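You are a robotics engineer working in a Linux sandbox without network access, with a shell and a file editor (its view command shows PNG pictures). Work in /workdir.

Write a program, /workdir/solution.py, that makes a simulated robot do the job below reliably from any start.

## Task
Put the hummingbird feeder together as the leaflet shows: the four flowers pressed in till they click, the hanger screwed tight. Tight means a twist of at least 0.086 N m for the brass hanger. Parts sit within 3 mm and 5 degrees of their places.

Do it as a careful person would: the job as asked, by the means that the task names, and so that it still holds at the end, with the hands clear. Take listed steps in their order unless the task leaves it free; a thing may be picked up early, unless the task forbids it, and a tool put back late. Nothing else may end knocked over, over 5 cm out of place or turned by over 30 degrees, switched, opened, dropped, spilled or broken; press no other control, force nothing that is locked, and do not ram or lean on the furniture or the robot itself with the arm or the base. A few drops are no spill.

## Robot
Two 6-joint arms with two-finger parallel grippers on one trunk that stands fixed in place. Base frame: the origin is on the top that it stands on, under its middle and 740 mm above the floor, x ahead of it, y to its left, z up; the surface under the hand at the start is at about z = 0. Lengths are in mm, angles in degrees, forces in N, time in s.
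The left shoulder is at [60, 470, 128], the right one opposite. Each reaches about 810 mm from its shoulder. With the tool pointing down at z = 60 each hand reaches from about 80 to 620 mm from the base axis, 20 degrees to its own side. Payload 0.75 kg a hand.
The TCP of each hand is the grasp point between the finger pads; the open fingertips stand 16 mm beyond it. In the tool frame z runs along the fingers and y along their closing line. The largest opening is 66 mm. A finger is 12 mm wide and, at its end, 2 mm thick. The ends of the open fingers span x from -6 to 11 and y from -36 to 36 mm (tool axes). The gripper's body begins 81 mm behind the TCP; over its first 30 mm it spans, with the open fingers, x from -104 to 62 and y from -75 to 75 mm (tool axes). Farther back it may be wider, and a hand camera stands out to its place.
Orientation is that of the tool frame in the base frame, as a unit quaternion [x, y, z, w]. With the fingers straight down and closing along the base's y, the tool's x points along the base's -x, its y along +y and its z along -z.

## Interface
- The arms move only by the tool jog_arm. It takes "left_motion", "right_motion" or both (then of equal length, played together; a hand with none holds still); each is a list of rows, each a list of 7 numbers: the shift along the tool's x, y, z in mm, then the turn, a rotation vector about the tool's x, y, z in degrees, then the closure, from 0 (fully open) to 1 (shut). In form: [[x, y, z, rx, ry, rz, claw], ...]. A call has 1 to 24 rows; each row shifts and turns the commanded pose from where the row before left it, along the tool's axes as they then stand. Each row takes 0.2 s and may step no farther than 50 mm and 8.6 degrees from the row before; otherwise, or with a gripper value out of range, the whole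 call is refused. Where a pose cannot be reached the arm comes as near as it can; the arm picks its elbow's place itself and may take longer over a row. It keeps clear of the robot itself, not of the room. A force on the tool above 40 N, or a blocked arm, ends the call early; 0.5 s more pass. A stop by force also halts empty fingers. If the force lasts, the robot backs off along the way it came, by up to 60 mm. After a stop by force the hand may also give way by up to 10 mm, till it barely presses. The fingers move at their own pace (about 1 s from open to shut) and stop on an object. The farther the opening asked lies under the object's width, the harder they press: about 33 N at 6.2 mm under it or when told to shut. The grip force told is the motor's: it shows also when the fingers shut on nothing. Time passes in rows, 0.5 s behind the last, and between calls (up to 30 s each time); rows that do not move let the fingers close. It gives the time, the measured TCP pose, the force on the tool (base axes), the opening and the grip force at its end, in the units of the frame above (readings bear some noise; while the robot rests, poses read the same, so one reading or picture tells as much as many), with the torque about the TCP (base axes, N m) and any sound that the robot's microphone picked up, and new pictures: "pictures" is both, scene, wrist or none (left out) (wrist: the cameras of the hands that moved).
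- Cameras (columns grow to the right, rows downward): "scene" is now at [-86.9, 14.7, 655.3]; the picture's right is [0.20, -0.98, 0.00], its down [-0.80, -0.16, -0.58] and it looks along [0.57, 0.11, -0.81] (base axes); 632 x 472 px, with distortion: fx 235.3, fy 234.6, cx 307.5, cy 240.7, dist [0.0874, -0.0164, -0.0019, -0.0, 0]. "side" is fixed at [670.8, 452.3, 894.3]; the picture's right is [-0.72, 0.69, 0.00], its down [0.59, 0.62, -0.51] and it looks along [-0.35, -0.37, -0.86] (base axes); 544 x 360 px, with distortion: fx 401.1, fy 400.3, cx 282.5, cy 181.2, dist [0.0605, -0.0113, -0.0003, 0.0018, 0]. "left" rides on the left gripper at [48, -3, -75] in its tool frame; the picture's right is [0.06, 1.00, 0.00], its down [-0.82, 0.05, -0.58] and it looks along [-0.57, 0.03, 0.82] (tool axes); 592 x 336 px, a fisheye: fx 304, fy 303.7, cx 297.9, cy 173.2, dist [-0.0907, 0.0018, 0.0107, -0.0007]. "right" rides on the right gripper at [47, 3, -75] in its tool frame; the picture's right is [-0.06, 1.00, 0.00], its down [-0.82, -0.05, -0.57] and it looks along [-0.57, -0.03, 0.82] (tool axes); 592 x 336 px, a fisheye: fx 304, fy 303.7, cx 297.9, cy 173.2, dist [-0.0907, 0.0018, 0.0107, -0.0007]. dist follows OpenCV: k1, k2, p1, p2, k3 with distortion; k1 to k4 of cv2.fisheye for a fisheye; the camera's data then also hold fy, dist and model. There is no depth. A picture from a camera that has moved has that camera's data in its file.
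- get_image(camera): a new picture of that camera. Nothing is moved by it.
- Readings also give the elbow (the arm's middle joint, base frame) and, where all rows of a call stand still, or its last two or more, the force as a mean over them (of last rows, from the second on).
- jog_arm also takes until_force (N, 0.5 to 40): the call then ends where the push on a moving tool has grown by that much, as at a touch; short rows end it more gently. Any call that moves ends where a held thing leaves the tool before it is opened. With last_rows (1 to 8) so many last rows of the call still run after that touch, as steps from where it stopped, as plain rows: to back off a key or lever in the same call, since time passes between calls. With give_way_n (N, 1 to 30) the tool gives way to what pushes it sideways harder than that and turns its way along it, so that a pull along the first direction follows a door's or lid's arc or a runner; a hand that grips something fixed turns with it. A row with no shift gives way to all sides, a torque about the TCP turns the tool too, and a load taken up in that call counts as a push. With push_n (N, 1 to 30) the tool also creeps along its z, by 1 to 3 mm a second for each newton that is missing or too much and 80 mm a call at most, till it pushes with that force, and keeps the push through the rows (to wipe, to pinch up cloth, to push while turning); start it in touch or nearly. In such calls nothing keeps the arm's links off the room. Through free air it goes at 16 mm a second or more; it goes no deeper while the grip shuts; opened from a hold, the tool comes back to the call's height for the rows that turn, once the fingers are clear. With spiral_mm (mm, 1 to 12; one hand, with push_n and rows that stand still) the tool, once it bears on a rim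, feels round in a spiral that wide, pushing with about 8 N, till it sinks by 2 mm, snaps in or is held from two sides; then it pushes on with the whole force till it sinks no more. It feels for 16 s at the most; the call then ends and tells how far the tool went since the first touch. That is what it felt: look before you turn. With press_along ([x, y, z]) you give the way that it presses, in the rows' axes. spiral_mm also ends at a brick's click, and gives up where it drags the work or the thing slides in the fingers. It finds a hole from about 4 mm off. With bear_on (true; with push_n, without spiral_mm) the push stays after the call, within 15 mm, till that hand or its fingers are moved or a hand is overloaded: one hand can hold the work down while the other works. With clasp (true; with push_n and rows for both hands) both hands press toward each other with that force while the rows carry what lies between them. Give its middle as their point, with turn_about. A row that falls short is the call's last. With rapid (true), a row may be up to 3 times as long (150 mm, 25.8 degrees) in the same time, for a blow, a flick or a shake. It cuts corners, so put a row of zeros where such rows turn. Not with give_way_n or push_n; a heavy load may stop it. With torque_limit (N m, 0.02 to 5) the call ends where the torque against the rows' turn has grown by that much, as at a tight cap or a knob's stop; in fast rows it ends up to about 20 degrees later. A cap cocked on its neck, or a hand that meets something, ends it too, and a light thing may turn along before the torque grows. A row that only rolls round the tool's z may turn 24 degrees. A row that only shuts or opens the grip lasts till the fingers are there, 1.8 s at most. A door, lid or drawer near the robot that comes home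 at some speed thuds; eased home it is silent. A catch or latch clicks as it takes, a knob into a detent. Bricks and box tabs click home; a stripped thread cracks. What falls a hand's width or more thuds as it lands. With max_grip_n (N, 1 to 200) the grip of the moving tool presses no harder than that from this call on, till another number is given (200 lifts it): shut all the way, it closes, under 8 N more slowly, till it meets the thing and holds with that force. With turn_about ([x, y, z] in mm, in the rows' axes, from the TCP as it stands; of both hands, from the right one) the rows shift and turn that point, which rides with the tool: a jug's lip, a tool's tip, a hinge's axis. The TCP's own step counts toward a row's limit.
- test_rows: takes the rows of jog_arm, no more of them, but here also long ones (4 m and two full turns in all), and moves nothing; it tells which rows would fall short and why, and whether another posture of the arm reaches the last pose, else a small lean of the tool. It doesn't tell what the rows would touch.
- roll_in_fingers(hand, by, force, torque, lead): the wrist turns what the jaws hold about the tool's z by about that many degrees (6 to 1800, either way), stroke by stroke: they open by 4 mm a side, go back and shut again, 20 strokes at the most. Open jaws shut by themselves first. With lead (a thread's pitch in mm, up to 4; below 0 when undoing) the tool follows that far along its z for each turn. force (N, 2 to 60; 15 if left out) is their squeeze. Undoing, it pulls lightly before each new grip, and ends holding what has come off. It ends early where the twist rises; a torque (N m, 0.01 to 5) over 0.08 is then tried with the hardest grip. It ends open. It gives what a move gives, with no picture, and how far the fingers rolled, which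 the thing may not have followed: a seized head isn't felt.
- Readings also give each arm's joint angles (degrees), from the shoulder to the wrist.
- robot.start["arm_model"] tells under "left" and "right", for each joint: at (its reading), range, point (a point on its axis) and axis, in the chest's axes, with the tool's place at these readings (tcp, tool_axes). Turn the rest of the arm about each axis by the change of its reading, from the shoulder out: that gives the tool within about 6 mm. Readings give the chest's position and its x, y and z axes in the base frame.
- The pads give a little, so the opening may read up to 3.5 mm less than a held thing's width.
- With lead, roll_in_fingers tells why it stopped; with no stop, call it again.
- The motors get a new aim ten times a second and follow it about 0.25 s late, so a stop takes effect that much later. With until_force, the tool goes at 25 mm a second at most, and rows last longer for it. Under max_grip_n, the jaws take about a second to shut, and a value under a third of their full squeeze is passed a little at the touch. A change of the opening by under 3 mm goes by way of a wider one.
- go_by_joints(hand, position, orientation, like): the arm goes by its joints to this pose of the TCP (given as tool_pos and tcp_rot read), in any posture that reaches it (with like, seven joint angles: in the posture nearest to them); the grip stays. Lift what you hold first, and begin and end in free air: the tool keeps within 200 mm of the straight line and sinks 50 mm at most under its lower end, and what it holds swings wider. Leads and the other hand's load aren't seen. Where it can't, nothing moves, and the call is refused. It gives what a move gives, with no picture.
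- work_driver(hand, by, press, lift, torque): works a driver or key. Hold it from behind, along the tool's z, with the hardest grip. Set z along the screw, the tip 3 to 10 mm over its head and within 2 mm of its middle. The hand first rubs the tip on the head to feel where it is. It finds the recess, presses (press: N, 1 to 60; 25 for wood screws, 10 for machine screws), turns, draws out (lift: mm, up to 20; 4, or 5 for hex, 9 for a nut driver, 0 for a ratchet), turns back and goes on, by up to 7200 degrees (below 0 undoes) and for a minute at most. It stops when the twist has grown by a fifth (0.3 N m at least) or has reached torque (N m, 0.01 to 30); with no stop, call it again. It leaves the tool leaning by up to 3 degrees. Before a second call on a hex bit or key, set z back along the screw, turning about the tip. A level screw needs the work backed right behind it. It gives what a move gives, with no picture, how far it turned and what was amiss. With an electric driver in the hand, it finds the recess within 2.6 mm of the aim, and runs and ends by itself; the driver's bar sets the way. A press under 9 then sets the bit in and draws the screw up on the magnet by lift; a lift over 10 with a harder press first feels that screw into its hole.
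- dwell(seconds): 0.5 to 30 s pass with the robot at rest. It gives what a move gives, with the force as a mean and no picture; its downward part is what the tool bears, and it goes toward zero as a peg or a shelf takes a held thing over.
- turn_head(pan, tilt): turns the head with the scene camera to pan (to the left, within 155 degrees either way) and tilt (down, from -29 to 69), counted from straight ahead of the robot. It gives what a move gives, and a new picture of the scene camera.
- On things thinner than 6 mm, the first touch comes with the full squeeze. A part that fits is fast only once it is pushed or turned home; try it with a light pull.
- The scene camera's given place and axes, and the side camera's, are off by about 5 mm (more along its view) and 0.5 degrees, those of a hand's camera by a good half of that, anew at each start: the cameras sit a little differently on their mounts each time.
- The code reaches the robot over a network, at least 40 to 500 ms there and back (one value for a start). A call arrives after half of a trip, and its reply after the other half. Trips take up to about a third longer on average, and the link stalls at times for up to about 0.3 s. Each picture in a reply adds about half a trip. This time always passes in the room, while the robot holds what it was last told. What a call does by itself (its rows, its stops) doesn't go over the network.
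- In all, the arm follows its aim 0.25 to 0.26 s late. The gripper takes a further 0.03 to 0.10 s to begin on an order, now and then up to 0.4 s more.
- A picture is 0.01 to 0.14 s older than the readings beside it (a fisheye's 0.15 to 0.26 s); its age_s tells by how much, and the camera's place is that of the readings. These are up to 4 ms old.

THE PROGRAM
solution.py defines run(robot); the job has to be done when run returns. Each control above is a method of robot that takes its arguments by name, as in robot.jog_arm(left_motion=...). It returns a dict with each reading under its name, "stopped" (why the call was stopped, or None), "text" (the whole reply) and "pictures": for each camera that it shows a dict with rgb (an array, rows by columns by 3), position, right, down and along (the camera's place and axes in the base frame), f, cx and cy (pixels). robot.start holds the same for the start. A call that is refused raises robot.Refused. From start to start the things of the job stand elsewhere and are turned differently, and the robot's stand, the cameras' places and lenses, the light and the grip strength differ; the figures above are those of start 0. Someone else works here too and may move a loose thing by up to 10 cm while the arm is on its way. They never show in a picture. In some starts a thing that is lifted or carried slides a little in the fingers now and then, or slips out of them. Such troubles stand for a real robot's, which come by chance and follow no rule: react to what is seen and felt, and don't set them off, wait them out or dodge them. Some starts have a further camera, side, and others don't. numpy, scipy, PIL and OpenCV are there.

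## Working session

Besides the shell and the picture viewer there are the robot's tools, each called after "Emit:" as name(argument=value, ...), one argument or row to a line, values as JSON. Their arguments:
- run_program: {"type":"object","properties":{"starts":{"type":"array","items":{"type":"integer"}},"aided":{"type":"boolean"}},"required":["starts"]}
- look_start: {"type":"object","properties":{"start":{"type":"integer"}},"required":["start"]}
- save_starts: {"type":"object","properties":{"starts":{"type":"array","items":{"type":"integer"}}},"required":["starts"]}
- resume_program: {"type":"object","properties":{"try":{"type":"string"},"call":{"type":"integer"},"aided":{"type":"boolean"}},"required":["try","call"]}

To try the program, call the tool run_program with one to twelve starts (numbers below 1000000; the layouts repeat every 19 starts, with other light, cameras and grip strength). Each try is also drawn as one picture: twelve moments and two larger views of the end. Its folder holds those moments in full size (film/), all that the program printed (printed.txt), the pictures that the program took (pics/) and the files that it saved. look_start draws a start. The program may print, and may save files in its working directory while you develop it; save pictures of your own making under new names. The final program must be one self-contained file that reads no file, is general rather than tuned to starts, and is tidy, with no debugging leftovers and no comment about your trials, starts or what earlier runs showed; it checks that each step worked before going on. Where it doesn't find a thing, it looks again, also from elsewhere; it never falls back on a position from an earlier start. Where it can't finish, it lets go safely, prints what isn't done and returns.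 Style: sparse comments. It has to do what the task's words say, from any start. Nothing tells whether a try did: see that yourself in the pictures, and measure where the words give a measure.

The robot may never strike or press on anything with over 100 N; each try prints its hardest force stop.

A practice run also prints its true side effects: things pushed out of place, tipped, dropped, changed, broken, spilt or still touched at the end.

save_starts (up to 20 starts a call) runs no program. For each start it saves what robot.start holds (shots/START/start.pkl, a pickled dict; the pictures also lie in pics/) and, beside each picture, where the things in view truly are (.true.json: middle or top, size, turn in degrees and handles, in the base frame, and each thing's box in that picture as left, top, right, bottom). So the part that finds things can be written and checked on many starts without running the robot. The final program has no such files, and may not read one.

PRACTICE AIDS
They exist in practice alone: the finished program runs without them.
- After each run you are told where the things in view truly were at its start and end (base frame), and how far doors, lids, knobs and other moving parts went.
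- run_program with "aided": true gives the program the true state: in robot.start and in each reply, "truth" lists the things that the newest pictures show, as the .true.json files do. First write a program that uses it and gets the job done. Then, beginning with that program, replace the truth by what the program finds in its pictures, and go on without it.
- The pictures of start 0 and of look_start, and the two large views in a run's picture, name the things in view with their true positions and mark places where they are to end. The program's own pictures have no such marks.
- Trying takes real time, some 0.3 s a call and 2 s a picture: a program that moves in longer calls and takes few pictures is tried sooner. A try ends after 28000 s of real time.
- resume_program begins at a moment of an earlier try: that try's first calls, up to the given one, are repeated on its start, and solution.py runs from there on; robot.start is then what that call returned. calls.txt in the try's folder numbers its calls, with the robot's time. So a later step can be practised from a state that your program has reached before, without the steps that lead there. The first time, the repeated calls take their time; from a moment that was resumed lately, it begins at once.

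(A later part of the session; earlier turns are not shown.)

```bash
cd /workdir && cat src/d_arm.py
```

```text
# ---------------------------------------------------------------- arms

# By joint, in degrees: how far friction lets it trail its aim, how far it sags when stretched out, how far it may misread.
BAND = np.array([0.27, 0.5, 0.38, 0.07, 0.07, 0.28])
SAG = np.array([0.0, 1.55, 0.7, 0.3, 0.27, 0.0])
BIAS_SPREAD = np.array([1.2, 0.8, 0.8, 3.0, 2.0, 2.5])
STIFFNESS = np.array([43, 265, 227, 10.4, 37, 10.4]) * 1e3 * np.radians(1) ** 2
OPENING = 66.0
SIGHT = unit([-0.42, 0, 0.89])

# One finger in the tool frame, with y counted from its pad: the corners of its tip, then those of its root.
FINGER = np.array([[-1.2, 0, 16], [8.7, 0, 16], [8.7, 1.83, 16], [-1.2, 1.83, 16],
                   [-28.85, 7.7, -60], [17, 7.7, -40], [19.75, 26.65, -40], [-28.85, 26.65, -60]])
KNUCKLE = lathe((10.6, 4), (10.6, 29), n=24)[:, [0, 2, 1]] + [14, 0, -46]


def hand_turn(yaw, lean=0.0):
    """Fingers down with the camera facing the way of yaw; lean swings the tips that way too."""
    return turn(UP, yaw) @ turn(EY, 180 - lean)


def both_fingers(points, width):
    return [(points + width / 2 * EY) * [1, side, 1] for side in (1, -1)]


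def fingers(width):
    return Shape('dark', both_fingers(FINGER, width) + both_fingers(KNUCKLE, width))


def balls(points, radius):
    points = np.reshape(points, (-1, 3))
    return np.c_[points, np.full(len(points), radius)]


def hand_balls(*widths):
    """Balls (x, y, z, radius) that outline the hand at these openings."""
    edges = FINGER[:4] + np.reshape([0, 0.08, 0.17, 0.3, 0.5, 0.75, 1], (-1, 1, 1)) * (FINGER[4:] - FINGER[:4])
    body = [balls(lattice(np.linspace(-104, 62, 8), np.linspace(-75, 75, 7), -81), 10), balls([48, 0, -75], 27),
            balls(lattice(np.linspace(-104, 62, 4), np.linspace(-75, 75, 4), -125), 14), balls([0, 0, -190], 55)]
    return np.vstack(body + [balls(both_fingers(edges, width), 0) for width in widths]
                     + [balls(both_fingers(KNUCKLE.mean(axis=0), width), 16) for width in widths])


class Chain:
    """Nominal kinematics of one arm, with all joints at zero when it points straight up."""

    def __init__(self, model, chest):
        points = np.array(model['point']) + chest
        self.shoulder = points[1]
        upper, fore = points[3] - points[1], points[5] - points[3]
        self.bend = angle(upper, UP) * np.sign(upper[:2] @ (upper + fore)[:2]) - model['at'][1]
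        self.upper, self.fore, self.hand = norm(upper), norm(fore), norm(np.array(model['tcp']) + chest - points[5])
        self.low, self.high = np.delete(model['range'], 2, axis=0).T
        self.low[2] = self.bend + 3

    def frames(self, q):
        q = np.moveaxis(q, -1, 0)
        R1 = turn(UP, q[0])
        R3 = R1 @ turn(EY, q[1] + q[2])
        R5 = R3 @ turn(UP, q[3]) @ turn(EY, q[4])
        elbow = self.shoulder + self.upper * (R1 @ turn(EY, q[1] + self.bend))[..., 2]
        wrist = elbow + self.fore * R3[..., 2]
        axes = [UP, R1[..., 1], R1[..., 1], R3[..., 2], R5[..., 1], R5[..., 2]]
        points = [self.shoulder, self.shoulder, elbow, wrist, wrist, wrist]
        return Pose(wrist + self.hand * R5[..., 2], R5 @ turn(UP, q[5])), axes, points

    def pose(self, q):
        return self.frames(q)[0]

    def jacobian(self, q, point):
        _, axes, points = self.frames(q)
        return np.radians(np.c_[np.cross(axes, point - np.array(points)), axes].T)

    def sag(self, q):
        pose, axes, points = self.frames(q)
        links = ((points[1] + points[2]) / 2, 0.8, 2), ((points[2] + points[3]) / 2, 0.9, 4), ((points[3] + pose.p) / 2, 0.9, 6)
        load = sum(mass * np.cross(axes, place - np.array(points))[:, 2] * (np.arange(6) < joints) for place, mass, joints in links)
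        return SAG * load / [1, 1160, 495, 90, 90, 1]

    def joints(self, pose, roll_near=0.0):
        """Joint angles for the pose; out of reach, those that point the stretched arm at it."""
        wrist = pose.p - self.hand * pose.axis - self.shoulder
        a, b, d = self.upper, self.fore, norm(wrist)
        swivel = heading(wrist)
        lift = angle(wrist, UP) - np.degrees(np.arccos(np.clip((a * a + d * d - b * b) / (2 * a * d), -1, 1))) - self.bend
        elbow = np.degrees(np.arccos(np.clip((d * d - a * a - b * b) / (2 * a * b), -1, 1))) + self.bend
        W = transpose(turn(UP, swivel) @ turn(EY, lift + elbow)) @ pose.R
        roll = roll_near + wrap(180 - heading(W[..., 2, :]) - roll_near)
        return np.stack([swivel, lift, elbow, heading(W[..., 2]), angle(W[..., 2], UP), roll], axis=-1)

    def allows(self, q, margin=0):
        return ((q > self.low + margin) & (q < self.high - margin)).all(axis=-1)

    def strain(self, pose):
        """A cost that grows toward the arm's limits and is infinite beyond."""
        q = self.joints(pose)
        cost = ((q[..., 3] / 60) ** 2 + (q[..., 5] / 100) ** 2 + (excess(45, q[..., 4]) / 12) ** 2
                + (excess(self.bend + 45, q[..., 2]) / 10) ** 2)
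        return np.where(self.allows(q, np.array([20, 4, 21, 55, 7, 15])) & (q[..., 4] > 15), cost, np.inf)

    def within_reach(self, pose):
        wrist = pose.p - self.hand * pose.axis - self.shoulder
        reach = np.sqrt(excess((self.upper + self.fore - 6) ** 2, wrist[..., 2] ** 2))
        return pose.shifted(-unit(wrist * LEVEL) * excess(norm(wrist * LEVEL), reach)[..., None])


class Arm:
    """One arm. q is what its joints read, aim what they were told, and bias how far they truly lie from q."""

    def __init__(self, robot, side):
        self.robot, self.side = robot, side
        self.chain = Chain(robot.start['arm_model'][side], np.array(robot.start['chest position']))
        self.home = Pose(self.chain.shoulder + [240, 0, 100], hand_turn(0))
        self.bias, self.trim, self.play = np.zeros((3, 6))
        self.opening, self.heard = OPENING, ''
        self.held = self.grip = self.in_hand = None
        self.take(robot.start)
        self.aim, self.in_step = self.q + self.chain.sag(self.q), False
        self.told_mount = self.mount = self.chain.pose(self.q).inv() * View(robot.start['pictures'][side]).pose

    def take(self, reply):
        read = Pose(reply[self.side + '_tool_pos'], Rotation.from_quat(reply[self.side + '_tcp_rot']).as_matrix())
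        self.q = self.chain.joints(read)
        self.width = reply[self.side + '_grip_width']
        self.twist = -read.axis @ reply[self.side + '_torque']
        self.heard += str(reply.get('heard') or '')

    @property
    def pose(self):
        return self.chain.pose(self.q + self.bias)

    @property
    def holding(self):
        return self.opening == 0 and self.width > max(2, self.grip.width - 12)

    def balls(self):
        """The outline of the hand and what it holds, in the tool frame."""
        load = [balls(self.in_hand(lathe(*self.held.kind.outline, n=16)), 0)] if self.held else []
        return np.vstack([hand_balls(max(self.width, self.opening))] + load)

    def rows_to(self, aim):
        rolls = np.array_equal(aim[:5], self.aim[:5])
        for n in range(1, 200):
            poses = self.chain.pose(np.linspace(self.aim, aim, n + 1))
            steps = poses[:-1].inv() * poses[1:]
            turns = np.degrees(log(steps.R))
            if norm(steps.p).max() < 42 and norm(turns).max() < (20 if rolls else 8):
                return np.c_[steps.p, turns].round(4).tolist()

    def send(self, aims, wait=2):
        """Runs the command through these joint angles, then lets some rows pass."""
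        rows = []
        for aim in aims:
            rows += self.rows_to(aim)
            self.play, self.aim = np.clip(self.play + aim - self.aim, -BAND, BAND), aim
        rows = [row + [1 - self.opening / OPENING] for row in rows + [[0] * 6] * wait]
        for first in range(0, len(rows), 24):
            reply = self.robot.jog_arm(**{self.side + '_motion': rows[first:first + 24]})
            self.take(reply)
            if reply['stopped'] or 'out of reach' in reply['text']:
                self.aim = self.q + self.chain.sag(self.q) * ('now the measured one' not in reply['text'])
                self.in_step = False
                raise Setback(f"the {self.side} arm stopped: {reply['stopped'] or 'out of reach'}")

    def resting_aim(self, q):
        return q + self.trim + self.chain.sag(q)

    def follow(self, path, wait=2, learn=True):
        """Leads the joints along the path, ahead of their friction and sag."""
        aims, play, last = [], self.play, self.q
        for q in path - self.bias:
            moved = abs(q - last) > 0.04
            play, last = np.where(moved, BAND * np.sign(q - last), play), np.where(moved, q, last)
            aims.append(self.resting_aim(q) + play)
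        self.send(aims, wait)
        if learn:
            self.trim = self.trim + 0.5 * np.clip(path[-1] - self.bias - self.q, -0.8, 0.8)

    def line(self, pose, step=10, wait=2, learn=True):
        error = self.pose.error_to(pose)
        n = int(max(norm(error[:3]) / step, np.degrees(norm(error[3:])) / 5)) + 1
        path = self.chain.joints(self.pose.moved(np.linspace(0, error, n + 1)[1:]), self.q[5])
        if not self.chain.allows(path - self.bias).all() or abs(path[-1, 3] - self.q[3]) > 120:
            raise Setback(f'the {self.side} arm cannot reach')
        self.follow(path, wait, learn)

    def settle(self, pose, within):
        for _ in range(3):
            error = self.pose.error_to(pose)
            if norm(error[:3]) > within or np.degrees(norm(error[3:])) > 2:
                self.line(pose)

    def turn_joints(self, change, rows=1):
        """Turns only these joints, so that the others stay stuck where they are."""
        slack = (BAND * np.sign(change) - self.play) * (change != 0)
        self.send(np.linspace(self.aim + slack, self.aim + slack + change, rows + 1)[1:])

    def nudge(self, point, shift):
        """Shifts a point that rides with the hand sideways by the two light wrist joints, which stick least."""
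        goal, local = point + shift, self.pose.inv()(point)
        for _ in range(3):
            point = self.pose(local)
            if norm((goal - point)[:2]) < 0.3:
                break
            J = self.chain.jacobian(self.q + self.bias, point)[:2, 3:5]
            self.turn_joints(np.r_[0, 0, 0, np.linalg.solve(J.T @ J + 0.1 * np.eye(2), J.T @ (goal - point)[:2]), 0])

    def dip_per_degree(self, point):
        return self.chain.jacobian(self.q + self.bias, point)[:3, 1]

    def dip(self, point, depth):
        self.turn_joints(np.r_[0, -depth / self.dip_per_degree(point)[2], 0, 0, 0, 0], rows=4)

    def pushing_aim(self, q, force):
        """The aim that makes the hand at q press straight down with that force."""
        return self.resting_aim(q) - force * self.chain.jacobian(q, self.chain.pose(q).p)[2] / STIFFNESS

    def press(self, force):
        self.send(np.linspace(self.aim, self.pushing_aim(self.q, force), 4)[1:], wait=1)

    def open(self, width):
        self.opening = width
        self.send([], wait=1)

    def go_home_by_joints(self):
        """Also makes the command known again after a stop."""
        aim = self.chain.joints(self.home)
        self.take(self.robot.go_by_joints(hand=self.side, position=self.home.p.tolist(), like=np.insert(aim, 2, 0).tolist(),
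                                          orientation=Rotation.from_matrix(self.home.R).as_quat().tolist()))
        self.aim, self.trim, self.in_step = aim, np.zeros(6), True
        self.play = np.clip(aim - self.resting_aim(self.q), -BAND, BAND)

    def look(self):
        view = View(self.robot.get_image(camera=self.side)['pictures'][self.side])
        self.q = view.q = self.chain.joints(view.pose * self.told_mount.inv())
        view.pose = self.pose * self.mount
        return view.without([(fingers(self.width), self.pose)])

    def find_fingers(self):
        """Sets the camera's place on the hand by where it sees the open fingers."""
        view = View(self.robot.get_image(camera=self.side)['pictures'][self.side])
        view.pose = self.told_mount
        view.hidden[:] = 255
        view.hidden[:215, 90:-90] = view.hidden[:300, 200:-200] = 0
        found = fit([view], fingers(self.width), Pose(), reach=24, slack=3, tilt=0.3, spin=0.3)
        if found.good(0.7):
            self.mount = found.pose.inv() * self.told_mount


class Calibration:
    """Learns both arms' joint biases from their views of big parts that stand on the table."""

    def __init__(self, arms):
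        self.arms, self.places, self.sights = arms, [], []

    def add(self, thing, sights):
        """Takes (arm, view, fit) triples of one moment, and gives the part's pose."""
        seen = sights[0][2].pose
        if thing.place is None or norm((seen.p - thing.pose.p)[:2]) > 25:
            thing.place = len(self.places)
            self.places.append(np.array([*seen.p[:2], seen.yaw]))
        middle = Pose(thing.kind.shape.middle)
        for arm, view, found in sights:
            weight = np.linalg.inv(found.spread(view, thing.kind) + np.diag(np.square([0.5] * 3 + [0.003] * 3)))
            self.sights.append((arm, view.q, arm.mount * view.pose.inv() * found.pose * middle, middle, weight, thing.place))
        for _ in range(4):
            self.refine()
        for arm, view, _ in sights:
            view.pose = arm.chain.pose(view.q + arm.bias) * arm.mount
        return self.pose(thing.place)

    def pose(self, place):
        return upright([*self.places[place][:2], 0], self.places[place][2])

    def refine(self):
        n = 12 + 3 * len(self.places)
        H, g = np.diag(np.r_[np.tile(BIAS_SPREAD, 2) ** -2.0, np.full(n - 12, 1e-6)]), np.zeros(n)
        g[:12] = -H[:12, :12] @ np.concatenate([arm.bias for arm in self.arms])
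        for arm, q, in_hand, middle, weight, place in self.sights:
            seen = arm.chain.pose(q + arm.bias) * in_hand
            error = seen.error_to(self.pose(place) * middle)
            J = np.zeros((6, n))
            first = 6 * self.arms.index(arm)
            J[:, first:first + 6] = arm.chain.jacobian(q + arm.bias, seen.p)
            J[[0, 1, 5], 12 + 3 * place + np.arange(3)] = -1, -1, -np.radians(1)
            weight = weight / np.sqrt(1 + error @ weight @ error / 20)
            H += J.T @ weight @ J
            g += J.T @ weight @ error
        step = np.linalg.solve(H, g)
        for k, arm in enumerate(self.arms):
            arm.bias = arm.bias + step[6 * k:6 * k + 6]
        self.places = [place + move for place, move in zip(self.places, step[12:].reshape(-1, 3))]
```

```bash
cd /workdir && cat src/e_room.py src/f_plan.py
```

```text
# ---------------------------------------------------------------- the table

CELL = 3.0
XS, YS = np.arange(-30, 1000, CELL), np.arange(-780, 780, CELL)


def from_above(view, image, z):
    return view.sample(image, view.project(lattice(XS, YS, z)).reshape(len(XS), len(YS), 2))


def square(size):
    return np.ones((int(size / CELL),) * 2, np.uint8)


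def pressure(gaps, margin):
    return (excess(margin, gaps) ** 2).sum(axis=-1)


class Room:
    """What stands where, and how the hands can move among it."""

    def __init__(self, arms):
        self.arms = arms
        self.loose, self.feeder = [], []
        self.board = self.table = self.tall = None
        self.fixtures = [(0, 0, 45, 900)] + [(*arm.chain.shoulder[:2], *size) for arm in arms for size in ((105, 30), (65, 175))]

    @property
    def things(self):
        return self.feeder + self.loose

    def partner(self, arm):
        return self.arms[1 - self.arms.index(arm)]

    def place(self, thing, pose):
        """Notes a thing's new pose; the parts of the feeder move as one."""
        change = pose * thing.pose.inv()
        for part in self.feeder if thing in self.feeder else []:
            part.pose = change * part.pose
        thing.pose = pose

    def chart(self, view):
        """Finds the table top, and takes wide stretches that are not plain table (the leaflet, the wall) as tall."""
        shades = np.log(cv2.GaussianBlur(view.rgb, (0, 0), 1) + 0.1 * view.light)
        slope = np.hypot(*np.gradient(shades, axis=(0, 1))).max(axis=2)
        usual = np.median(view.sample(slope, view.project(lattice(range(120, 480, 10), range(-300, 300, 10), 0))))
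        labels = ndimage.label(cv2.morphologyEx(np.uint8(slope < max(3 * usual, 0.015)), cv2.MORPH_OPEN, disc(7)))[0]
        plain = np.uint8(labels == 1 + np.argmax(np.bincount(labels.ravel())[1:])) * np.uint8(255)
        outline = cv2.convexHull(cv2.findNonZero(from_above(view, plain, 0)))
        self.table = cv2.fillConvexPoly(np.zeros((len(XS), len(YS)), np.uint8), outline, 1)
        other = from_above(view, ~plain & ~view.hidden, 0) > 127
        for thing in self.things:
            other &= np.hypot(XS[:, None] - thing.pose.p[0], YS - thing.pose.p[1]) > thing.kind.radius
        tall = cv2.erode(cv2.morphologyEx(np.uint8(other), cv2.MORPH_OPEN, square(270)), disc(5))
        tall[XS < 400] = 0
        self.tall = np.minimum(cv2.distanceTransform(1 - tall, cv2.DIST_L2, 5) * CELL, 500)

    def find_board(self, view):
        wood = np.uint8(from_above(view, view.mask('wood'), BOARD_TOP) > 127) & self.table & (self.tall > 0)
        wood = cv2.morphologyEx(cv2.morphologyEx(wood, cv2.MORPH_CLOSE, disc(7)), cv2.MORPH_OPEN, disc(17))
        outlines = cv2.findContours(wood, cv2.RETR_EXTERNAL, cv2.CHAIN_APPROX_SIMPLE)[0]
        for outline in sorted(outlines, key=cv2.contourArea):
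            corners = np.array([XS[0], YS[0]]) + CELL * cv2.boxPoints(cv2.minAreaRect(outline))[:, ::-1]
            sides = np.array(sorted(np.diff(corners[:3], axis=0), key=norm, reverse=True))
            if abs(norm(sides) - 2 * BOARD_HALF).max() < 45:
                self.board = upright([*corners.mean(axis=0), 0], heading(sides[0]))
                self.refit_board(view)

    def refit_board(self, view):
        found = fit([view], BOARD, self.board, slack=(8, 8, 0.3), tilt=0.2, spin=3)
        if found.good(0.5, 60):
            self.board = upright(found.pose.p * LEVEL, found.pose.yaw)

    def from_tall(self, points):
        if self.tall is None:
            return np.full(points.shape[:-1], 500.0)
        cells = (points[..., 1::-1] - [YS[0], XS[0]]) / CELL
        return View.sample(self.tall, cells.reshape(-1, *cells.shape[-2:]), outside=500).reshape(points.shape[:-1])

    def from_board(self, points):
        if self.board is None:
            return np.full(points.shape[:-1], 500.0)
        outside = abs(self.board.inv()(points)[..., :2]) - BOARD_HALF
        return norm(excess(outside)) + np.minimum(outside.max(axis=-1), 0)

    def leads(self, view, kind):
        """Points toward which the view shows a patch like that kind's, the clearest first."""
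        inner, outer = kind.footprint
        ticks = np.arange(-int(outer / CELL) - 8, int(outer / CELL) + 9) * CELL
        r = np.hypot(ticks, ticks[:, None])
        core, guard = (r >= inner) & (r <= outer), (r > outer + 10) & (r < outer + 22)
        colour = from_above(view, view.mask(kind.shape.colour) & ~view.hidden, kind.marks[0])
        score = cv2.filter2D(np.float32(colour) / 255, -1, core / core.sum() - guard / guard.sum())
        score *= self.table & (self.tall > 0) & (XS[:, None] < 700)
        points = []
        while score.max() > 0.15 and len(points) < 9:
            i, j = np.unravel_index(np.argmax(score), score.shape)
            points.append(np.array([XS[i], YS[j], kind.marks[0]]))
            score[np.hypot(XS[:, None] - XS[i], YS - YS[j]) < outer + 12] = 0
        return points

    def isolate(self, view, thing):
        """The view without whatever might be taken for that thing or might hide it."""
        others = [other for other in self.things if other is not thing and other not in self.feeder[:2]]
        colour = thing.kind.shape.colour
        return view.without([(other.kind.shape, other.pose) for other in others if colour in ('red', other.kind.shape.colour)])

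    def unexplained(self, view, colour, margin):
        pieces = [(shape, thing.pose) for thing in self.things for shape in (thing.kind.shape, thing.kind.shape.inset)]
        return view.without([(shape, pose) for shape, pose in pieces if shape and shape.colour == colour], margin)

    def gaps(self, poses, outline, ignore=None):
        """For each pose of this outline of balls: its gap to the table, then to each thing in the room."""
        points, radii = np.float32(poses(outline[:, :3])), outline[:, 3]
        x, y, z = np.moveaxis(points, -1, 0)

        def gap(level, top):
            return (np.maximum(level, z - top) - radii).min(axis=-1)

        gaps = [gap(-np.inf, 0), gap(self.from_tall(points) - 8, 290), gap(self.from_board(points), BOARD_TOP)]
        gaps += [gap(np.hypot(x - cx, y - cy) - r, top) for cx, cy, r, top in self.fixtures]
        for thing in self.things:
            if thing is not ignore and not (ignore in self.feeder and thing in self.feeder):
                discs = [(r, *thing.pose(height * UP)) for r, height in thing.kind.outline]
                slant = norm(thing.pose.axis[:2])
                gaps.append(np.min([gap(np.hypot(x - cx, y - cy) - r, cz + r * slant) for r, cx, cy, cz in discs], axis=0))
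        return np.stack(gaps, axis=-1)

    def gap_to_partner(self, arm, poses, outline):
        other = self.partner(arm)
        hand, (_, _, joints) = other.balls(), other.chain.frames(other.q + other.bias)
        body = np.vstack([np.c_[other.pose(hand[:, :3]), hand[:, 3]], balls(rod(joints[2], joints[3], 8), 45)])
        if other.held:
            body = np.vstack([body - [0, 0, sinking, 0] for sinking in (0, 20, 40)])
        distance, nearest = cKDTree(body[:, :3]).query(poses(outline[:, :3]))
        return (distance - body[nearest, 3] - outline[:, 3]).min(axis=-1)[..., None]

    def travel(self, arm, goal):
        """Goes up, across and down; no higher than needed, so that what slips does not fall far."""
        chain, outline = arm.chain, arm.balls()
        start, end = arm.q + arm.bias, chain.joints(goal)
        if not chain.allows(end - arm.bias):
            raise Setback(f'the {arm.side} arm cannot reach')
        ends = chain.pose(np.array([start, end]))
        all_known = len(self.things) == 1 + sum(kind.count for kind in STEPS)
        floor = 25 if arm.held and all_known else 115
        routes = []
        for height in range(0, 331, 22):
            tops = chain.joints(chain.within_reach(ends.shifted(excess(height, ends.p[:, 2:]) * UP)), np.array([start[5], end[5]]))
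            poses = chain.pose(np.vstack([np.linspace(*tops, 16), np.linspace(start, tops[0], 4), np.linspace(end, tops[1], 4)]))
            gaps = np.c_[self.gaps(poses, outline, arm.held), self.gap_to_partner(arm, poses, outline)]
            across, legs, given = gaps[:16].min(axis=0), gaps[16:].min(axis=0), gaps[[16, 20]].min(axis=0)
            cost = height + pressure(across[:1], floor) + pressure(across[1:], 28) + 10 * pressure(legs, np.minimum(given, 15))
            if chain.allows(tops - arm.bias).all() and (across > np.minimum(given - 2, 0)).all():
                routes.append((cost, [top for top, q in zip(tops, (start, end)) if abs(top - q).max() > 0.1] + [end]))
        if not routes:
            raise Setback(f'no clear way for the {arm.side} arm')
        arm.follow(np.array(min(routes, key=lambda route: route[0])[1]))

    def face(self, arm, point, distance, lean, yaw=0):
        """Brings the hand's camera to look at the point, as nearly from that side as there is room."""
        yaws, leans = combinations(np.arange(-90, 91, 15), np.arange(-30, 56, 5))
        R = hand_turn(heading(point - arm.chain.shoulder) + yaws, leans)
        hands = Pose(point - R @ (arm.mount.p + distance * SIGHT), R)
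        gaps = np.c_[self.gaps(hands, arm.balls(), arm.held), self.gap_to_partner(arm, hands, arm.balls())]
        sight = balls(arm.mount.p + np.outer(np.linspace(0, distance - 35, 12), SIGHT), 0)
        cost = (arm.chain.strain(hands) + ((leans - lean) / 8) ** 2 + ((yaws - yaw) / 25) ** 2 + pressure(gaps[:, :1], 110) / 50
                + pressure(gaps[:, 1:], 40) / 50 + pressure(self.gap_to_partner(arm, hands, sight), 20) / 20)
        cost[(gaps.min(axis=1) < 8) | (gaps[:, -1] < 25)] = np.inf
        if np.isinf(cost.min()):
            raise Setback(f'the {arm.side} hand has no room to look')
        self.travel(arm, hands[np.argmin(cost)])

    def park(self, *arms):
        for arm in arms:
            if abs(arm.q + arm.bias - arm.chain.joints(arm.home)).max() > 8:
                self.travel(arm, arm.home)
            if not arm.in_step:
                arm.go_home_by_joints()


class Finder:
    """Keeps the room up to date: the head camera gives leads, and a hand's camera follows them up."""

    def __init__(self, robot, room):
        self.robot, self.room = robot, room
        self.calibration = Calibration(room.arms)
        self.hints = []
        self.basin_seen = False

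    def missing(self, kinds):
        if BASIN in kinds:
            return [] if self.basin_seen else [BASIN]
        return [kind for kind in kinds if sum(thing.kind is kind for thing in self.room.things) < kind.count]

    def forget(self, thing):
        if thing in self.room.feeder:
            self.basin_seen, self.room.feeder[0].place = False, None
        else:
            self.room.loose.remove(thing)
        self.hints.append((thing.kind, thing.pose.p * LEVEL + 15 * UP))

    def survey(self, needed, groups=([BASIN], [COVER], [CUP], [FLOWER, HANGER])):
        room = self.room
        room.park(*room.arms)
        view = View(self.robot.turn_head(pan=0, tilt=55)['pictures']['scene']).without_robot()
        room.chart(view)
        if room.board is None:
            room.find_board(view)
        for thing in room.feeder[:1] + room.loose:
            if not any(arm.held is thing for arm in room.arms) and not self.still_there(view, thing):
                self.forget(thing)
        hints, self.hints = self.hints, []
        for kinds in groups:
            for point in self.places_to_look(view, kinds, [point for kind, point in hints if kind in kinds], needed):
                if not self.missing(kinds):
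                    break
                self.inspect(point, kinds)
            if not self.basin_seen:
                raise Setback('the basin is not to be seen')

    def still_there(self, view, thing):
        marks = view.project(thing.pose(np.outer(thing.kind.marks, UP)))
        return any(norm(view.project(point) - marks).min() < 8 for point in self.room.leads(view, thing.kind))

    def places_to_look(self, view, kinds, hints, needed):
        room, colour = self.room, kinds[0].shape.colour
        for point in room.leads(view if BASIN in kinds else room.unexplained(view, colour, 5), kinds[-1]):
            if BASIN in kinds or room.unexplained(view, colour, 6).shows(view.project([point]))[0]:
                yield point
        yield from hints
        if room.board is not None and HANGER in kinds:
            yield from room.board([[-55, 0, 30], [55, 0, 30]])
        for point in sorted(lattice(range(150, 601, 150), range(-450, 451, 150), 15), key=lambda p: norm(p - 300 * EX)):
            if BASIN not in kinds and (needed not in kinds or any(thing.kind is needed for thing in room.loose)):
                break
            if room.from_tall(point[None])[0] > 0 and room.gaps(Pose(point), balls(20 * UP, 0))[3:8].min() > 20:
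                yield point

    def supports(self, point):
        """The heights of what a part seen toward that point might rest on."""
        room = self.room
        outside = room.from_board(point[None])[0]
        heights = [0] * bool(outside > -40) + [BOARD_TOP] * bool(outside < 50)
        if len(room.feeder) > 1 and norm(point - room.feeder[0].pose.p) < 140:
            heights += [FLOWER.mouth] + [HANGER.seat + 2] * (room.feeder[-1].kind is CUP)
        return heights

    def inspect(self, point, kinds):
        room, colour = self.room, kinds[0].shape.colour
        arm = min(room.arms, key=lambda arm: norm(point - arm.chain.shoulder) + 1000 * bool(arm.held))
        room.face(arm, point, 290 if BASIN in kinds else 240, 30 if BASIN in kinds else 10)
        view = arm.look()
        if room.from_board(point[None])[0] < 80:
            room.refit_board(view)
        while self.missing(kinds):
            rest = view if BASIN in kinds else room.unexplained(view, colour, 3)
            spots = [spot for spot in room.leads(rest, self.missing(kinds)[-1]) if norm(spot - point) < 120]
            sightings = (recognise(rest, self.missing(kinds), spot, self.supports(spot)) for spot in spots[:4])
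            kind, found = next(filter(None, sightings), (None, None))
            if kind is None:
                break
            if kind is BASIN:
                self.found_basin(arm, view, found)
            else:
                room.loose.append(Thing(kind, found.pose))
                self.register(room.loose[-1], [(arm, view, found)])

    def found_basin(self, arm, view, found):
        room = self.room
        if not room.feeder:
            room.feeder.append(Thing(BASIN, upright(found.pose.p * LEVEL, found.pose.yaw)))
        basin = room.feeder[0]
        spin = basin.pose.yaw - found.pose.yaw
        found.pose = found.pose * upright([0, 0, 0], spin - wrap(spin, BASIN.period))
        self.register(basin, [(arm, view, found)])
        self.basin_seen = True

    def register(self, thing, sights):
        """Takes a thing's pose from (arm, view, fit) triples; big things on the table also calibrate the arms."""
        pose = sights[0][2].pose
        if thing.kind is BASIN or thing.kind is COVER and pose.p[2] < 8 and pose.tilt < 4:
            pose = self.calibration.add(thing, sights)
        self.room.place(thing, pose)

    def calibrate(self):
        """Both hands look at the basin together, from several sides."""
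        room, basin = self.room, self.room.feeder[0]
        for yaw, lean in ((0, 30), (-35, 35), (35, 25)):
            for arm in room.arms:
                room.face(arm, basin.pose(20 * UP), 290, lean, yaw)
            views = [(arm, room.isolate(arm.look(), basin)) for arm in room.arms]
            sights = [(arm, view, locate(view, basin, 120, tilt=8)) for arm, view in views]
            if not all(found.good(0.6, 100) for _, _, found in sights):
                self.forget(basin)
                raise Setback('the basin is not where it was')
            self.register(basin, sights)


# ---------------------------------------------------------------- planning

REGRASP = 16


def hand_on(grip, pose, R):
    """The hand, turned by R, that has the part at this pose in that grip."""
    return Pose(pose(grip.height * UP) - R @ np.array(grip.pinch, float), R)


def stance(pose):
    return 0 if pose.tilt < 20 else 180 if pose.tilt > 160 else pose.tilt


class Planner:
    """Chooses the arm, the hold and, where no hold suits both ends, a place on the table to regrasp at."""

    def __init__(self, room):
        self.room = room
        self.daring = 0
        self.random = np.random.default_rng(0)

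    def ways(self, thing, pose, placing=False, back=60):
        """By arm and hold: the cost of the easiest hand that has the thing at this pose, and that hand."""
        kind, tilt = thing.kind, stance(pose)
        if tilt % 180:
            yaws, tilts = heading(pose.axis) + np.array([180, 0]), np.array([tilt, -tilt])
        else:
            yaws, tilts = pose.yaw + np.arange(0, 360, 15), np.full(24, tilt)
        leans = wrap(np.array([[lean] for _, lean in kind.holds]) + tilts)
        R = hand_turn(yaws, leans)
        hands = Pose([hand_on(grip, pose, turns).p for (grip, _), turns in zip(kind.holds, R)], R)
        chains = [arm.chain for arm in self.room.arms]
        costs = np.array([(chain.strain(hands) + chain.strain(hands.backed(back))) / 2 for chain in chains])
        costs += np.where(abs(leans) < 60, (leans / 14) ** 2, np.inf) + self.daring * self.random.random(costs.shape)
        for grip in kind.grips:
            rows = np.array([[other is grip] for other, _ in kind.holds])
            if grip.yaw is not None and not placing:
                costs[:, rows & (abs(wrap(yaws - heading(pose.R[:, 1]) + 90 - grip.yaw, 180)) > 14)] = np.inf
            rows = rows & np.isfinite(costs).any(axis=0)
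            if rows.any():
                gaps = self.room.gaps(hands[rows], hand_balls(grip.opening, grip.width), thing)
                costs[:, rows] += np.where((gaps[:, 0] > -1.5) & (gaps[:, 1:].min(axis=1) > 0),
                                           12 * np.exp(-excess(gaps[:, 1:]) / 5).sum(axis=1) + grip.cost, np.inf)
        return costs.min(axis=2), hands[np.arange(len(leans)), costs.argmin(axis=2)]

    def free_spots(self, thing):
        """A few well spread places with room for the thing and a leaning hand."""
        spots = lattice(range(190, 480, 20), range(-340, 341, 20), 0)
        gaps = self.room.gaps(Pose(spots), balls(-100 * UP, thing.kind.radius), thing)[:, 1:].min(axis=1)
        score = np.where(gaps > 25, np.minimum(gaps, 110) - 0.1 * norm(spots - thing.pose.p), -np.inf)
        for _ in range(5):
            if np.isfinite(score.max()):
                spot = spots[np.argmax(score)]
                score[norm(spots - spot) < 130] = -np.inf
                yield spot

    def stages(self, thing):
        """Poses to let go of it in, each with the costs of putting it there and of taking it up again."""
        kind = thing.kind
        for spot in self.free_spots(thing):
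            for tilt in (tilt for tilt in kind.tilts if tilt < 180):
                for yaw in range(0, 360, 30) if tilt else [0]:
                    again = self.ways(thing, kind.resting(spot, tilt, yaw), placing=True)[0]
                    # A part that rests on its side also settles there when let go a little beyond level.
                    for release in (tilt, 100) if 0 < tilt < 90 else [tilt]:
                        pose = kind.resting(spot, release, yaw)
                        yield (pose, *self.ways(thing, pose, placing=True), again + 20 * (kind is FLOWER and not tilt))

    def plan(self, thing, seats, start, regrasp=False):
        """The cheapest (arm, hold), given their costs at the start; then the next pose, its hand, and whether it is a seat."""
        kind = thing.kind
        too_steep = np.where([abs(lean) > kind.max_lean for _, lean in kind.holds], np.inf, 0)
        targets = []
        for seat in seats:
            costs, hands = self.ways(thing, seat, placing=True, back=kind.mouth - kind.seat + 35)
            targets.append((seat, costs + too_steep, hands))
        onward = np.array([costs for _, costs, _ in targets])
        if regrasp or (start + onward).min() > REGRASP:
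            stages = list(self.stages(thing))
            targets += [stage[:3] for stage in stages]
            direct, put, take = onward, *(np.reshape([stage[k] for stage in stages], (-1, *start.shape)) for k in (1, 3))
            for _ in range(3):
                rest = REGRASP + (take + onward.min(axis=0)).min(axis=(1, 2), initial=np.inf)
                onward = np.concatenate([direct, put + rest[:, None, None]])
            onward[:len(seats)] += 1000 * regrasp
        total = start + onward
        if np.isinf(total.min()):
            raise Setback(f'no way to handle the {kind.name}')
        target, arm, hold = np.unravel_index(np.argmin(total), total.shape)
        return arm, hold, targets[target][0], targets[target][2][arm, hold], target < len(seats)

    def basin_spot(self, basin):
        """The free place for the basin that both arms reach best, and how far it and the present one fall short."""
        spots = np.vstack([lattice(range(140, 480, 10), range(-250, 251, 10), 0), basin.pose.p * LEVEL])
        gaps = self.room.gaps(Pose(spots), balls(-200 * UP, BASIN.radius), basin)[:, 1:].min(axis=1)
        left, right = (norm((spots - arm.chain.shoulder) * LEVEL) for arm in self.room.arms)
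        lack = excess(right, 505) + 0.7 * excess(left, 525) + 2 * excess(215, norm(spots))
        best = np.argmin(np.where(gaps > 12, lack + 0.3 * excess(35, gaps) + 0.05 * (left + right), np.inf))
        return spots[best], lack[best], lack[-1]
```

```bash
cd /workdir && cat src/g_job.py
```

```text
# ---------------------------------------------------------------- the job

HOVER, DIP = 4.0, 10.0
TIGHT = 0.16


def reconcile(things, sights):
    """The poses of a part and of the part it goes on, from (view, thing, fit) triples, with each view's own error taken out."""
    centre = things[0].pose.p
    spread = [30] * 3 + [1] * 3 + [30, 30, 0.2, 0.002, 0.002, 1] + ([1.5] * 3 + [0.007] * 3) * 2
    H, g = np.diag(1 / np.square(spread)), np.zeros(24)
    for k, view, thing, found in sights:
        middle = Pose(thing.kind.shape.middle)
        guess = thing.pose * middle
        J = np.zeros((6, 24))
        for first in (6 * things.index(thing), 12 + 6 * k):
            J[:, first:first + 6] = np.eye(6)
            J[:3, first + 3:first + 6] = np.cross(np.eye(3), guess.p - centre).T
        weighted = J.T @ np.linalg.inv(found.spread(view, thing.kind))
        H += weighted @ J
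        g += weighted @ guess.error_to(found.pose * middle)
    steps = np.linalg.solve(H, g).reshape(4, 6)
    return [Pose(centre + step[:3], exp(step[3:])) * thing.pose.shifted(-centre) for thing, step in zip(things, steps)]


class Job:
    def __init__(self, robot):
        self.robot = robot
        self.arms = [Arm(robot, side) for side in ('left', 'right')]
        self.room = Room(self.arms)
        self.finder, self.planner = Finder(robot, self.room), Planner(self.room)
        self.calibrated = False
        self.setbacks = self.misses = 0
        self.twists = []

    def remaining(self):
        fitted = [thing.kind for thing in self.room.feeder]
        return [kind for kind in STEPS for _ in range(kind.count - fitted.count(kind))]

    def run(self):
        rounds = 0
        while self.remaining() and self.setbacks < 8 and rounds < 60:
            rounds += 1
            self.planner.daring = 2 * self.setbacks
            if not self.attempt(self.advance, self.remaining()[0]):
                self.setbacks += 1
                for arm in self.arms:
                    self.attempt(self.recover, arm)
        for arm in self.arms:
            if arm.held and not self.attempt(self.put_aside, arm):
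                self.attempt(self.lower_and_let_go, arm)
            self.attempt(self.room.park, arm)
        if self.remaining():
            print('Not done:', ', '.join(kind.name for kind in self.remaining()))
        else:
            print('The feeder is put together.')

    def attempt(self, action, *arguments):
        try:
            action(*arguments)
            return True
        except (Setback, self.robot.Refused) as setback:
            print('Setback:', setback)
            return False

    def advance(self, kind):
        """Looks round, then moves one thing: a part toward its seat, or the basin to where both arms reach it."""
        room, planner = self.room, self.planner
        if not self.calibrated:
            room.park(*self.arms)
            for arm in self.arms:
                arm.find_fingers()
            self.finder.survey(None, [[BASIN]])
            self.finder.calibrate()
            self.calibrated = True
        self.finder.survey(kind)
        arm = next((arm for arm in self.arms if arm.held), None)
        thing = arm.held if arm else self.choose(kind)
        seats = self.seats(thing)
        if not arm:
            costs, hands = planner.ways(thing, thing.pose)
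            if thing.kind is HANGER and norm(thing.pose.p - seats[0].p) < 6:
                return self.resume_screwing(thing, costs, hands)
            k, hold = planner.plan(thing, seats, costs)[:2]
            arm = self.arms[k]
            self.grasp(arm, thing, thing.kind.holds[hold][0], hands[k, hold])
            arm.held, self.misses = thing, 0
            self.lift(arm)
        self.check_hold(arm, arm.look())
        target, hand, final = planner.plan(thing, seats, self.present_hold(arm), regrasp=self.misses > 1)[2:]
        if final and thing.kind is not BASIN:
            self.mount(arm, target, hand)
        else:
            self.set_down(arm, target, hand)

    def choose(self, kind):
        basin = self.room.feeder[0]
        _, lack, present_lack = self.planner.basin_spot(basin)
        pressing = lack < 10 or kind is CUP or self.setbacks > 1
        if kind is not HANGER and present_lack > lack + (12 if pressing else 40):
            return basin
        between_arms = np.mean([arm.home.p for arm in self.arms], axis=0) - 80 * EX
        parts = sorted((thing for thing in self.room.loose if thing.kind is kind), key=lambda t: norm(t.pose.p - between_arms))
        if not parts:
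            raise Setback(f'no {kind.name} is to be seen')
        return parts[self.setbacks // 3 % len(parts)]

    def seats(self, thing):
        kind, feeder = thing.kind, self.room.feeder
        if kind is BASIN:
            return [Pose(self.planner.basin_spot(thing)[0])]
        points = feeder[1].pose(PORTS) if kind is FLOWER else [feeder[0].pose.p]
        taken = [part.pose.p for part in feeder if part.kind is kind]
        return [Pose(point * LEVEL + kind.seat * UP) for point in points if all(norm((point - p) * LEVEL) > 20 for p in taken)]

    # Taking and leaving

    def grasp(self, arm, thing, grip, hand):
        self.room.park(self.room.partner(arm))
        arm.opening = grip.opening
        self.room.travel(arm, hand.backed(60))
        arm.grip = grip
        for back in (22, 0):
            hand = self.retarget(arm, thing, hand)
            arm.line(hand.backed(back))
        self.close_on(arm, thing, hand)

    def retarget(self, arm, thing, hand):
        """Looks at the thing again, and gives the hand's pose for where it is now."""
        view = self.room.isolate(arm.look(), thing)
        found = locate(view, thing, 25, slack=(15, 15, 6), tilt=5 if thing.pose.p[2] > 19 else 1.5, yaw=8)
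        if not found.good() or norm((found.pose.p - thing.pose.p) * LEVEL) > 22:
            self.finder.forget(thing)
            raise Setback(f'the {thing.kind.name} is not where it was')
        pose, line = found.pose, None
        self.room.place(thing, upright(pose.p, pose.yaw) if thing.kind is BASIN else pose)
        if stance(pose) % 180:
            line = heading(pose.axis) + 90
        elif arm.grip.yaw is not None:
            line = heading(pose.R[:, 1]) + arm.grip.yaw
        spin = 0 if line is None else wrap(line - heading(hand.R[:, 1]), 180)
        return hand_on(arm.grip, pose, turn(UP, spin) @ hand.R)

    def close_on(self, arm, thing, hand):
        arm.settle(self.retarget(arm, thing, hand), 1.3)
        arm.in_hand = arm.pose.inv() * thing.pose
        arm.open(0)
        if abs(arm.width - arm.grip.width + 0.5) > 3.5:
            raise Setback(f'the {thing.kind.name} is not properly gripped')

    def lift(self, arm):
        part = arm.pose * arm.in_hand
        on_rod = norm((part.p - self.room.feeder[0].pose.p) * LEVEL) < 10 and arm.held.kind is not BASIN
        arm.line(arm.pose.shifted(max(20, on_rod * (arm.held.kind.mouth + 10 - part.p[2])) * UP))

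    def check_hold(self, arm, view):
        """Sees how the thing lies in the fingers; it may have slid or swung."""
        thing = arm.held
        if not arm.holding:
            raise Setback(f'the {thing.kind.name} has left the fingers')
        view, shape = self.room.isolate(view, thing), thing.kind.shape
        found = fit([view], shape, arm.pose * arm.in_hand, tilt=10, spin=10)
        if not found.good(0.75):
            pinch = Pose(arm.grip.pinch)
            guesses = [arm.pose * pinch * Pose(slide * UP, turn(EY, pivot)) * pinch.inv() * arm.in_hand
                       for slide, pivot in zip(*combinations([0, 7], [0, -15, 15, -35, 35, -60, 60]))]
            found = max(found, search(view, shape, guesses, 8, keep=6, tilt=10, spin=10), key=Fit.merit)
        if found.good(0.5):
            arm.in_hand = arm.pose.inv() * found.pose
        self.room.place(thing, arm.pose * arm.in_hand)
        return found

    def present_hold(self, arm):
        """Costs by arm and hold that leave only the one nearest to how the thing is held."""
        axis, holds = arm.in_hand.axis, arm.held.kind.holds
        lean = np.degrees(np.arctan2(-axis[0], -axis[2]))
        off = [abs(wrap(lean - other)) + 1000 * (grip is not arm.grip) for grip, other in holds]
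        costs = np.full((2, len(holds)), np.inf)
        costs[self.arms.index(arm), np.argmin(off)] = 0
        return costs

    def carrying_to(self, arm, target, hand):
        """The pose near that hand which has the held thing at the target's point and along its axis."""
        part = hand * arm.in_hand
        part = Pose(target.p, swing(part.axis, target.axis) @ part.R)
        if arm.held.kind is COVER:
            # The leaflet has the ports in line with the basin's spokes.
            part = Pose(part.p, turn(UP, wrap(self.room.feeder[0].pose.yaw - part.yaw, 30)) @ part.R)
        return part * arm.in_hand.inv()

    def set_down(self, arm, target, hand):
        thing = arm.held
        self.room.travel(arm, self.carrying_to(arm, target.shifted(20 * UP), hand))
        self.check_hold(arm, arm.look())
        arm.line(self.carrying_to(arm, target.shifted(6 * UP), arm.pose), 7)
        arm.line(self.carrying_to(arm, target.shifted(-2 * UP), arm.pose), 3, learn=False)
        rest = arm.pose * arm.in_hand
        self.room.place(thing, Pose(rest.p * LEVEL + target.p * UP, swing(rest.axis, target.axis) @ rest.R))
        self.finder.forget(thing)
        self.let_go(arm)

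    def let_go(self, arm):
        if arm.opening == 0:
            arm.press(2)
        arm.held = None
        arm.open(max(arm.grip.opening, min(arm.width + 10, OPENING) * (arm.opening == 0)))
        arm.grip = None
        arm.line(arm.chain.within_reach(arm.pose.backed(45)), 8)

    def recover(self, arm):
        """Brings the hand into free air after a setback, still holding what it holds."""
        if arm.held and arm.holding:
            self.lift(arm)
        elif arm.grip:
            if arm.held:
                below = arm.pose * arm.in_hand
                self.room.place(arm.held, upright(below.p * LEVEL, below.yaw))
                self.finder.forget(arm.held)
            self.let_go(arm)

    def put_aside(self, arm):
        kind = arm.held.kind
        spots = [kind.resting(spot, tilt, yaw) for spot in self.planner.free_spots(arm.held)
                 for tilt in kind.tilts for yaw in range(0, 360 if tilt % 180 else 1, 45)]
        self.set_down(arm, *self.planner.plan(arm.held, spots or [kind.resting(arm.pose.p * LEVEL, 0, 0)], self.present_hold(arm))[2:4])

    def lower_and_let_go(self, arm):
        drop = self.room.gaps(arm.pose, arm.balls(), arm.held).min()
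        arm.line(arm.pose.shifted(-excess(drop) * UP), learn=False)
        self.let_go(arm)

    # Putting together

    def measure(self, arm, thing, anchor):
        """Both hands' cameras tell where the thing is against the part it goes on."""
        views = [arm.look(), self.room.partner(arm).look()]
        if arm.held:
            self.check_hold(arm, views[0])
        sights = []
        for k, whole in enumerate(views):
            view = self.room.isolate(whole, anchor)
            found, shift = locate(view, anchor, 25, slack=6, tilt=1.5, spin=10), np.zeros(3)
            if found.good(0.5, 80):
                sights.append((k, view, anchor, found))
                shift = (found.pose.p - anchor.pose.p) * (k or not arm.held)
            view = self.room.isolate(whole, thing)
            found = locate(view, Thing(thing.kind, thing.pose.shifted(shift)), 8, slack=6, tilt=8, spin=10)
            if found.good(0.5, 20):
                sights.append((k, view, thing, found))
        for subject in (anchor, thing):
            if not any(sight[2] is subject for sight in sights):
                if subject is not arm.held:
                    self.finder.forget(subject)
                raise Setback(f'the {subject.kind.name} is not to be seen')
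        thing.pose, base = reconcile([thing, anchor], sights)
        self.room.place(anchor, upright(base.p * LEVEL + anchor.kind.seat * UP, base.yaw))
        arm.in_hand = arm.pose.inv() * thing.pose

    def mount(self, arm, seat, hand):
        thing, room = arm.held, self.room
        kind, anchor = thing.kind, room.feeder[thing.kind is FLOWER]
        on_anchor = anchor.pose.inv() * seat
        depth = kind.mouth - kind.seat
        room.travel(arm, self.carrying_to(arm, seat.shifted((depth + 18) * UP), hand))
        room.face(room.partner(arm), seat.p * LEVEL + (0.6 * kind.mouth + 10) * UP, 250, 30)
        self.misses += 1
        arm.heard = ''
        self.enter(arm, anchor, on_anchor.shifted(depth * UP))
        if kind is HANGER:
            return self.screw(arm, thing)
        arm.line(self.carrying_to(arm, (anchor.pose * on_anchor).shifted(-UP), arm.pose), 5, learn=False)
        for force in (9, 12, 15, 18) if kind is FLOWER else [7]:
            if 'snap' not in arm.heard:
                arm.press(force)
        thing.pose = Pose((anchor.pose * on_anchor).p, (arm.pose * arm.in_hand).R)
        self.let_go(arm)
        self.accept(arm, thing, anchor, on_anchor, 1 if kind is FLOWER and 'snap' not in arm.heard else 2.5)

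    def enter(self, arm, anchor, mouth):
        """Lines the held part up over the mouth and dips it; after a miss it lifts and tries a little aside."""
        thing = arm.held
        for attempt in range(9):
            aside = turn(UP, 137.5 * attempt) @ EX * (0.4 + 0.15 * attempt) * (attempt > 1)
            self.line_up(arm, anchor, mouth.shifted(aside))
            before = arm.q
            arm.dip(thing.pose.p, thing.pose.p[2] - (anchor.pose * mouth).p[2] + DIP - HOVER)
            self.measure(arm, thing, anchor)
            off = thing.pose.p - (anchor.pose * mouth).p
            if off[2] < -1.7 and norm(off[:2]) < 3:
                return
            arm.follow(np.array([np.r_[arm.q[0], before[1] - 0.1, arm.q[2:]]]) + arm.bias, learn=False)
        raise Setback(f'the {thing.kind.name} does not go in')

    def line_up(self, arm, anchor, mouth):
        thing = arm.held
        for _ in range(5):
            self.measure(arm, thing, anchor)
            sinking = arm.dip_per_degree(thing.pose.p)
            hover = (anchor.pose * mouth).shifted(HOVER * sinking / sinking[2])
            goal = self.carrying_to(arm, hover, arm.pose)
            shift = hover.p - thing.pose.p
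            if norm(shift[:2]) > 5 or abs(shift[2]) > 2.2 or np.degrees(norm(arm.pose.error_to(goal)[3:])) > 2.2:
                if self.room.gaps(goal, hand_balls(arm.width), thing).min() < 0:
                    raise Setback(f'no room to line up the {thing.kind.name}')
                arm.line(goal, 6)
            else:
                arm.nudge(thing.pose.p, shift)
                if norm(shift[:2]) < 1.5:
                    return

    def accept(self, arm, thing, anchor, on_anchor, within):
        """Counts the part as fitted once it is seen to sit in its place."""
        self.measure(arm, thing, anchor)
        seat = anchor.pose * on_anchor
        off = thing.pose.p - seat.p
        if norm(off[:2]) > 2.5 or abs(off[2]) > within or thing.pose.tilt > 4.5:
            raise Setback(f'the {thing.kind.name} does not sit right')
        thing.pose = upright(seat.p, thing.pose.yaw)
        self.room.loose.remove(thing)
        self.room.feeder.append(thing)
        self.setbacks = 0
        print(f'Fitted the {thing.kind.name}, {norm(off):.1f} mm from its place.')

    def resume_screwing(self, hanger, costs, hands):
        ring = HANGER.grips[0]
        hold = HANGER.holds.index((ring, 0))
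        k = np.argmin(costs[:, hold])
        if np.isinf(costs[k, hold]):
            raise Setback('the hanger is out of reach')
        self.grasp(self.arms[k], hanger, ring, hands[k, hold])
        self.screw(self.arms[k], hanger)

    def screw(self, arm, hanger):
        """Half turns with regrips, pressing down so that the feeder does not turn along."""
        room, basin = self.room, self.room.feeder[0]
        room.park(room.partner(arm))
        arm.held = None
        for stroke in range(14):
            if self.stroke(arm, hanger, -150 - arm.q[5] if stroke == 0 else 0):
                break
            arm.press(2)
            arm.open(50)
            arm.send([arm.aim - [0, 0, 0, 0, 0, 180]])
            self.close_on(arm, hanger, Pose(R=hand_turn(heading(arm.pose.R[:, 1]) - 90)))
        else:
            raise Setback('the hanger does not get tight')
        self.let_go(arm)
        room.face(room.partner(arm), basin.pose(70 * UP), 270, 30)
        self.accept(arm, hanger, basin, Pose(HANGER.seat * UP), 2)

    def stroke(self, arm, hanger, back):
        """Turns the hanger about its own axis to the wrist's end; True once the twist shows that it is tight."""
        start, roll, done = arm.pose, arm.q[5], 0
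        centre = Pose((start * arm.in_hand).p)

        def twist(to, force):
            angles = np.linspace(done, to, int(abs(to - done) / 7.6) + 2)[1:]
            path = arm.chain.joints(centre * Pose(R=turn(UP, -angles)) * centre.inv() * start, roll + angles)
            arm.send([arm.pushing_aim(q, force) for q in path - arm.bias], wait=1)
            if not arm.holding:
                raise Setback('the hanger has left the fingers')
            hanger.pose = arm.pose * arm.in_hand
            return to

        done = twist(back, 5)
        while roll + done < 149:
            free = np.median(self.twists + [0.08] * 3)
            seating = np.mean(self.twists[-2:] or 0) > free + 0.06
            done = twist(min(done + (6 if seating else 30), 150 - roll), 16 if seating else 12)
            self.twists.append(arm.twist)
            if len(self.twists) > 3 and np.mean(self.twists[-3:]) > free + TIGHT:
                return True
        return False


def run(robot):
    Job(robot).run()
```

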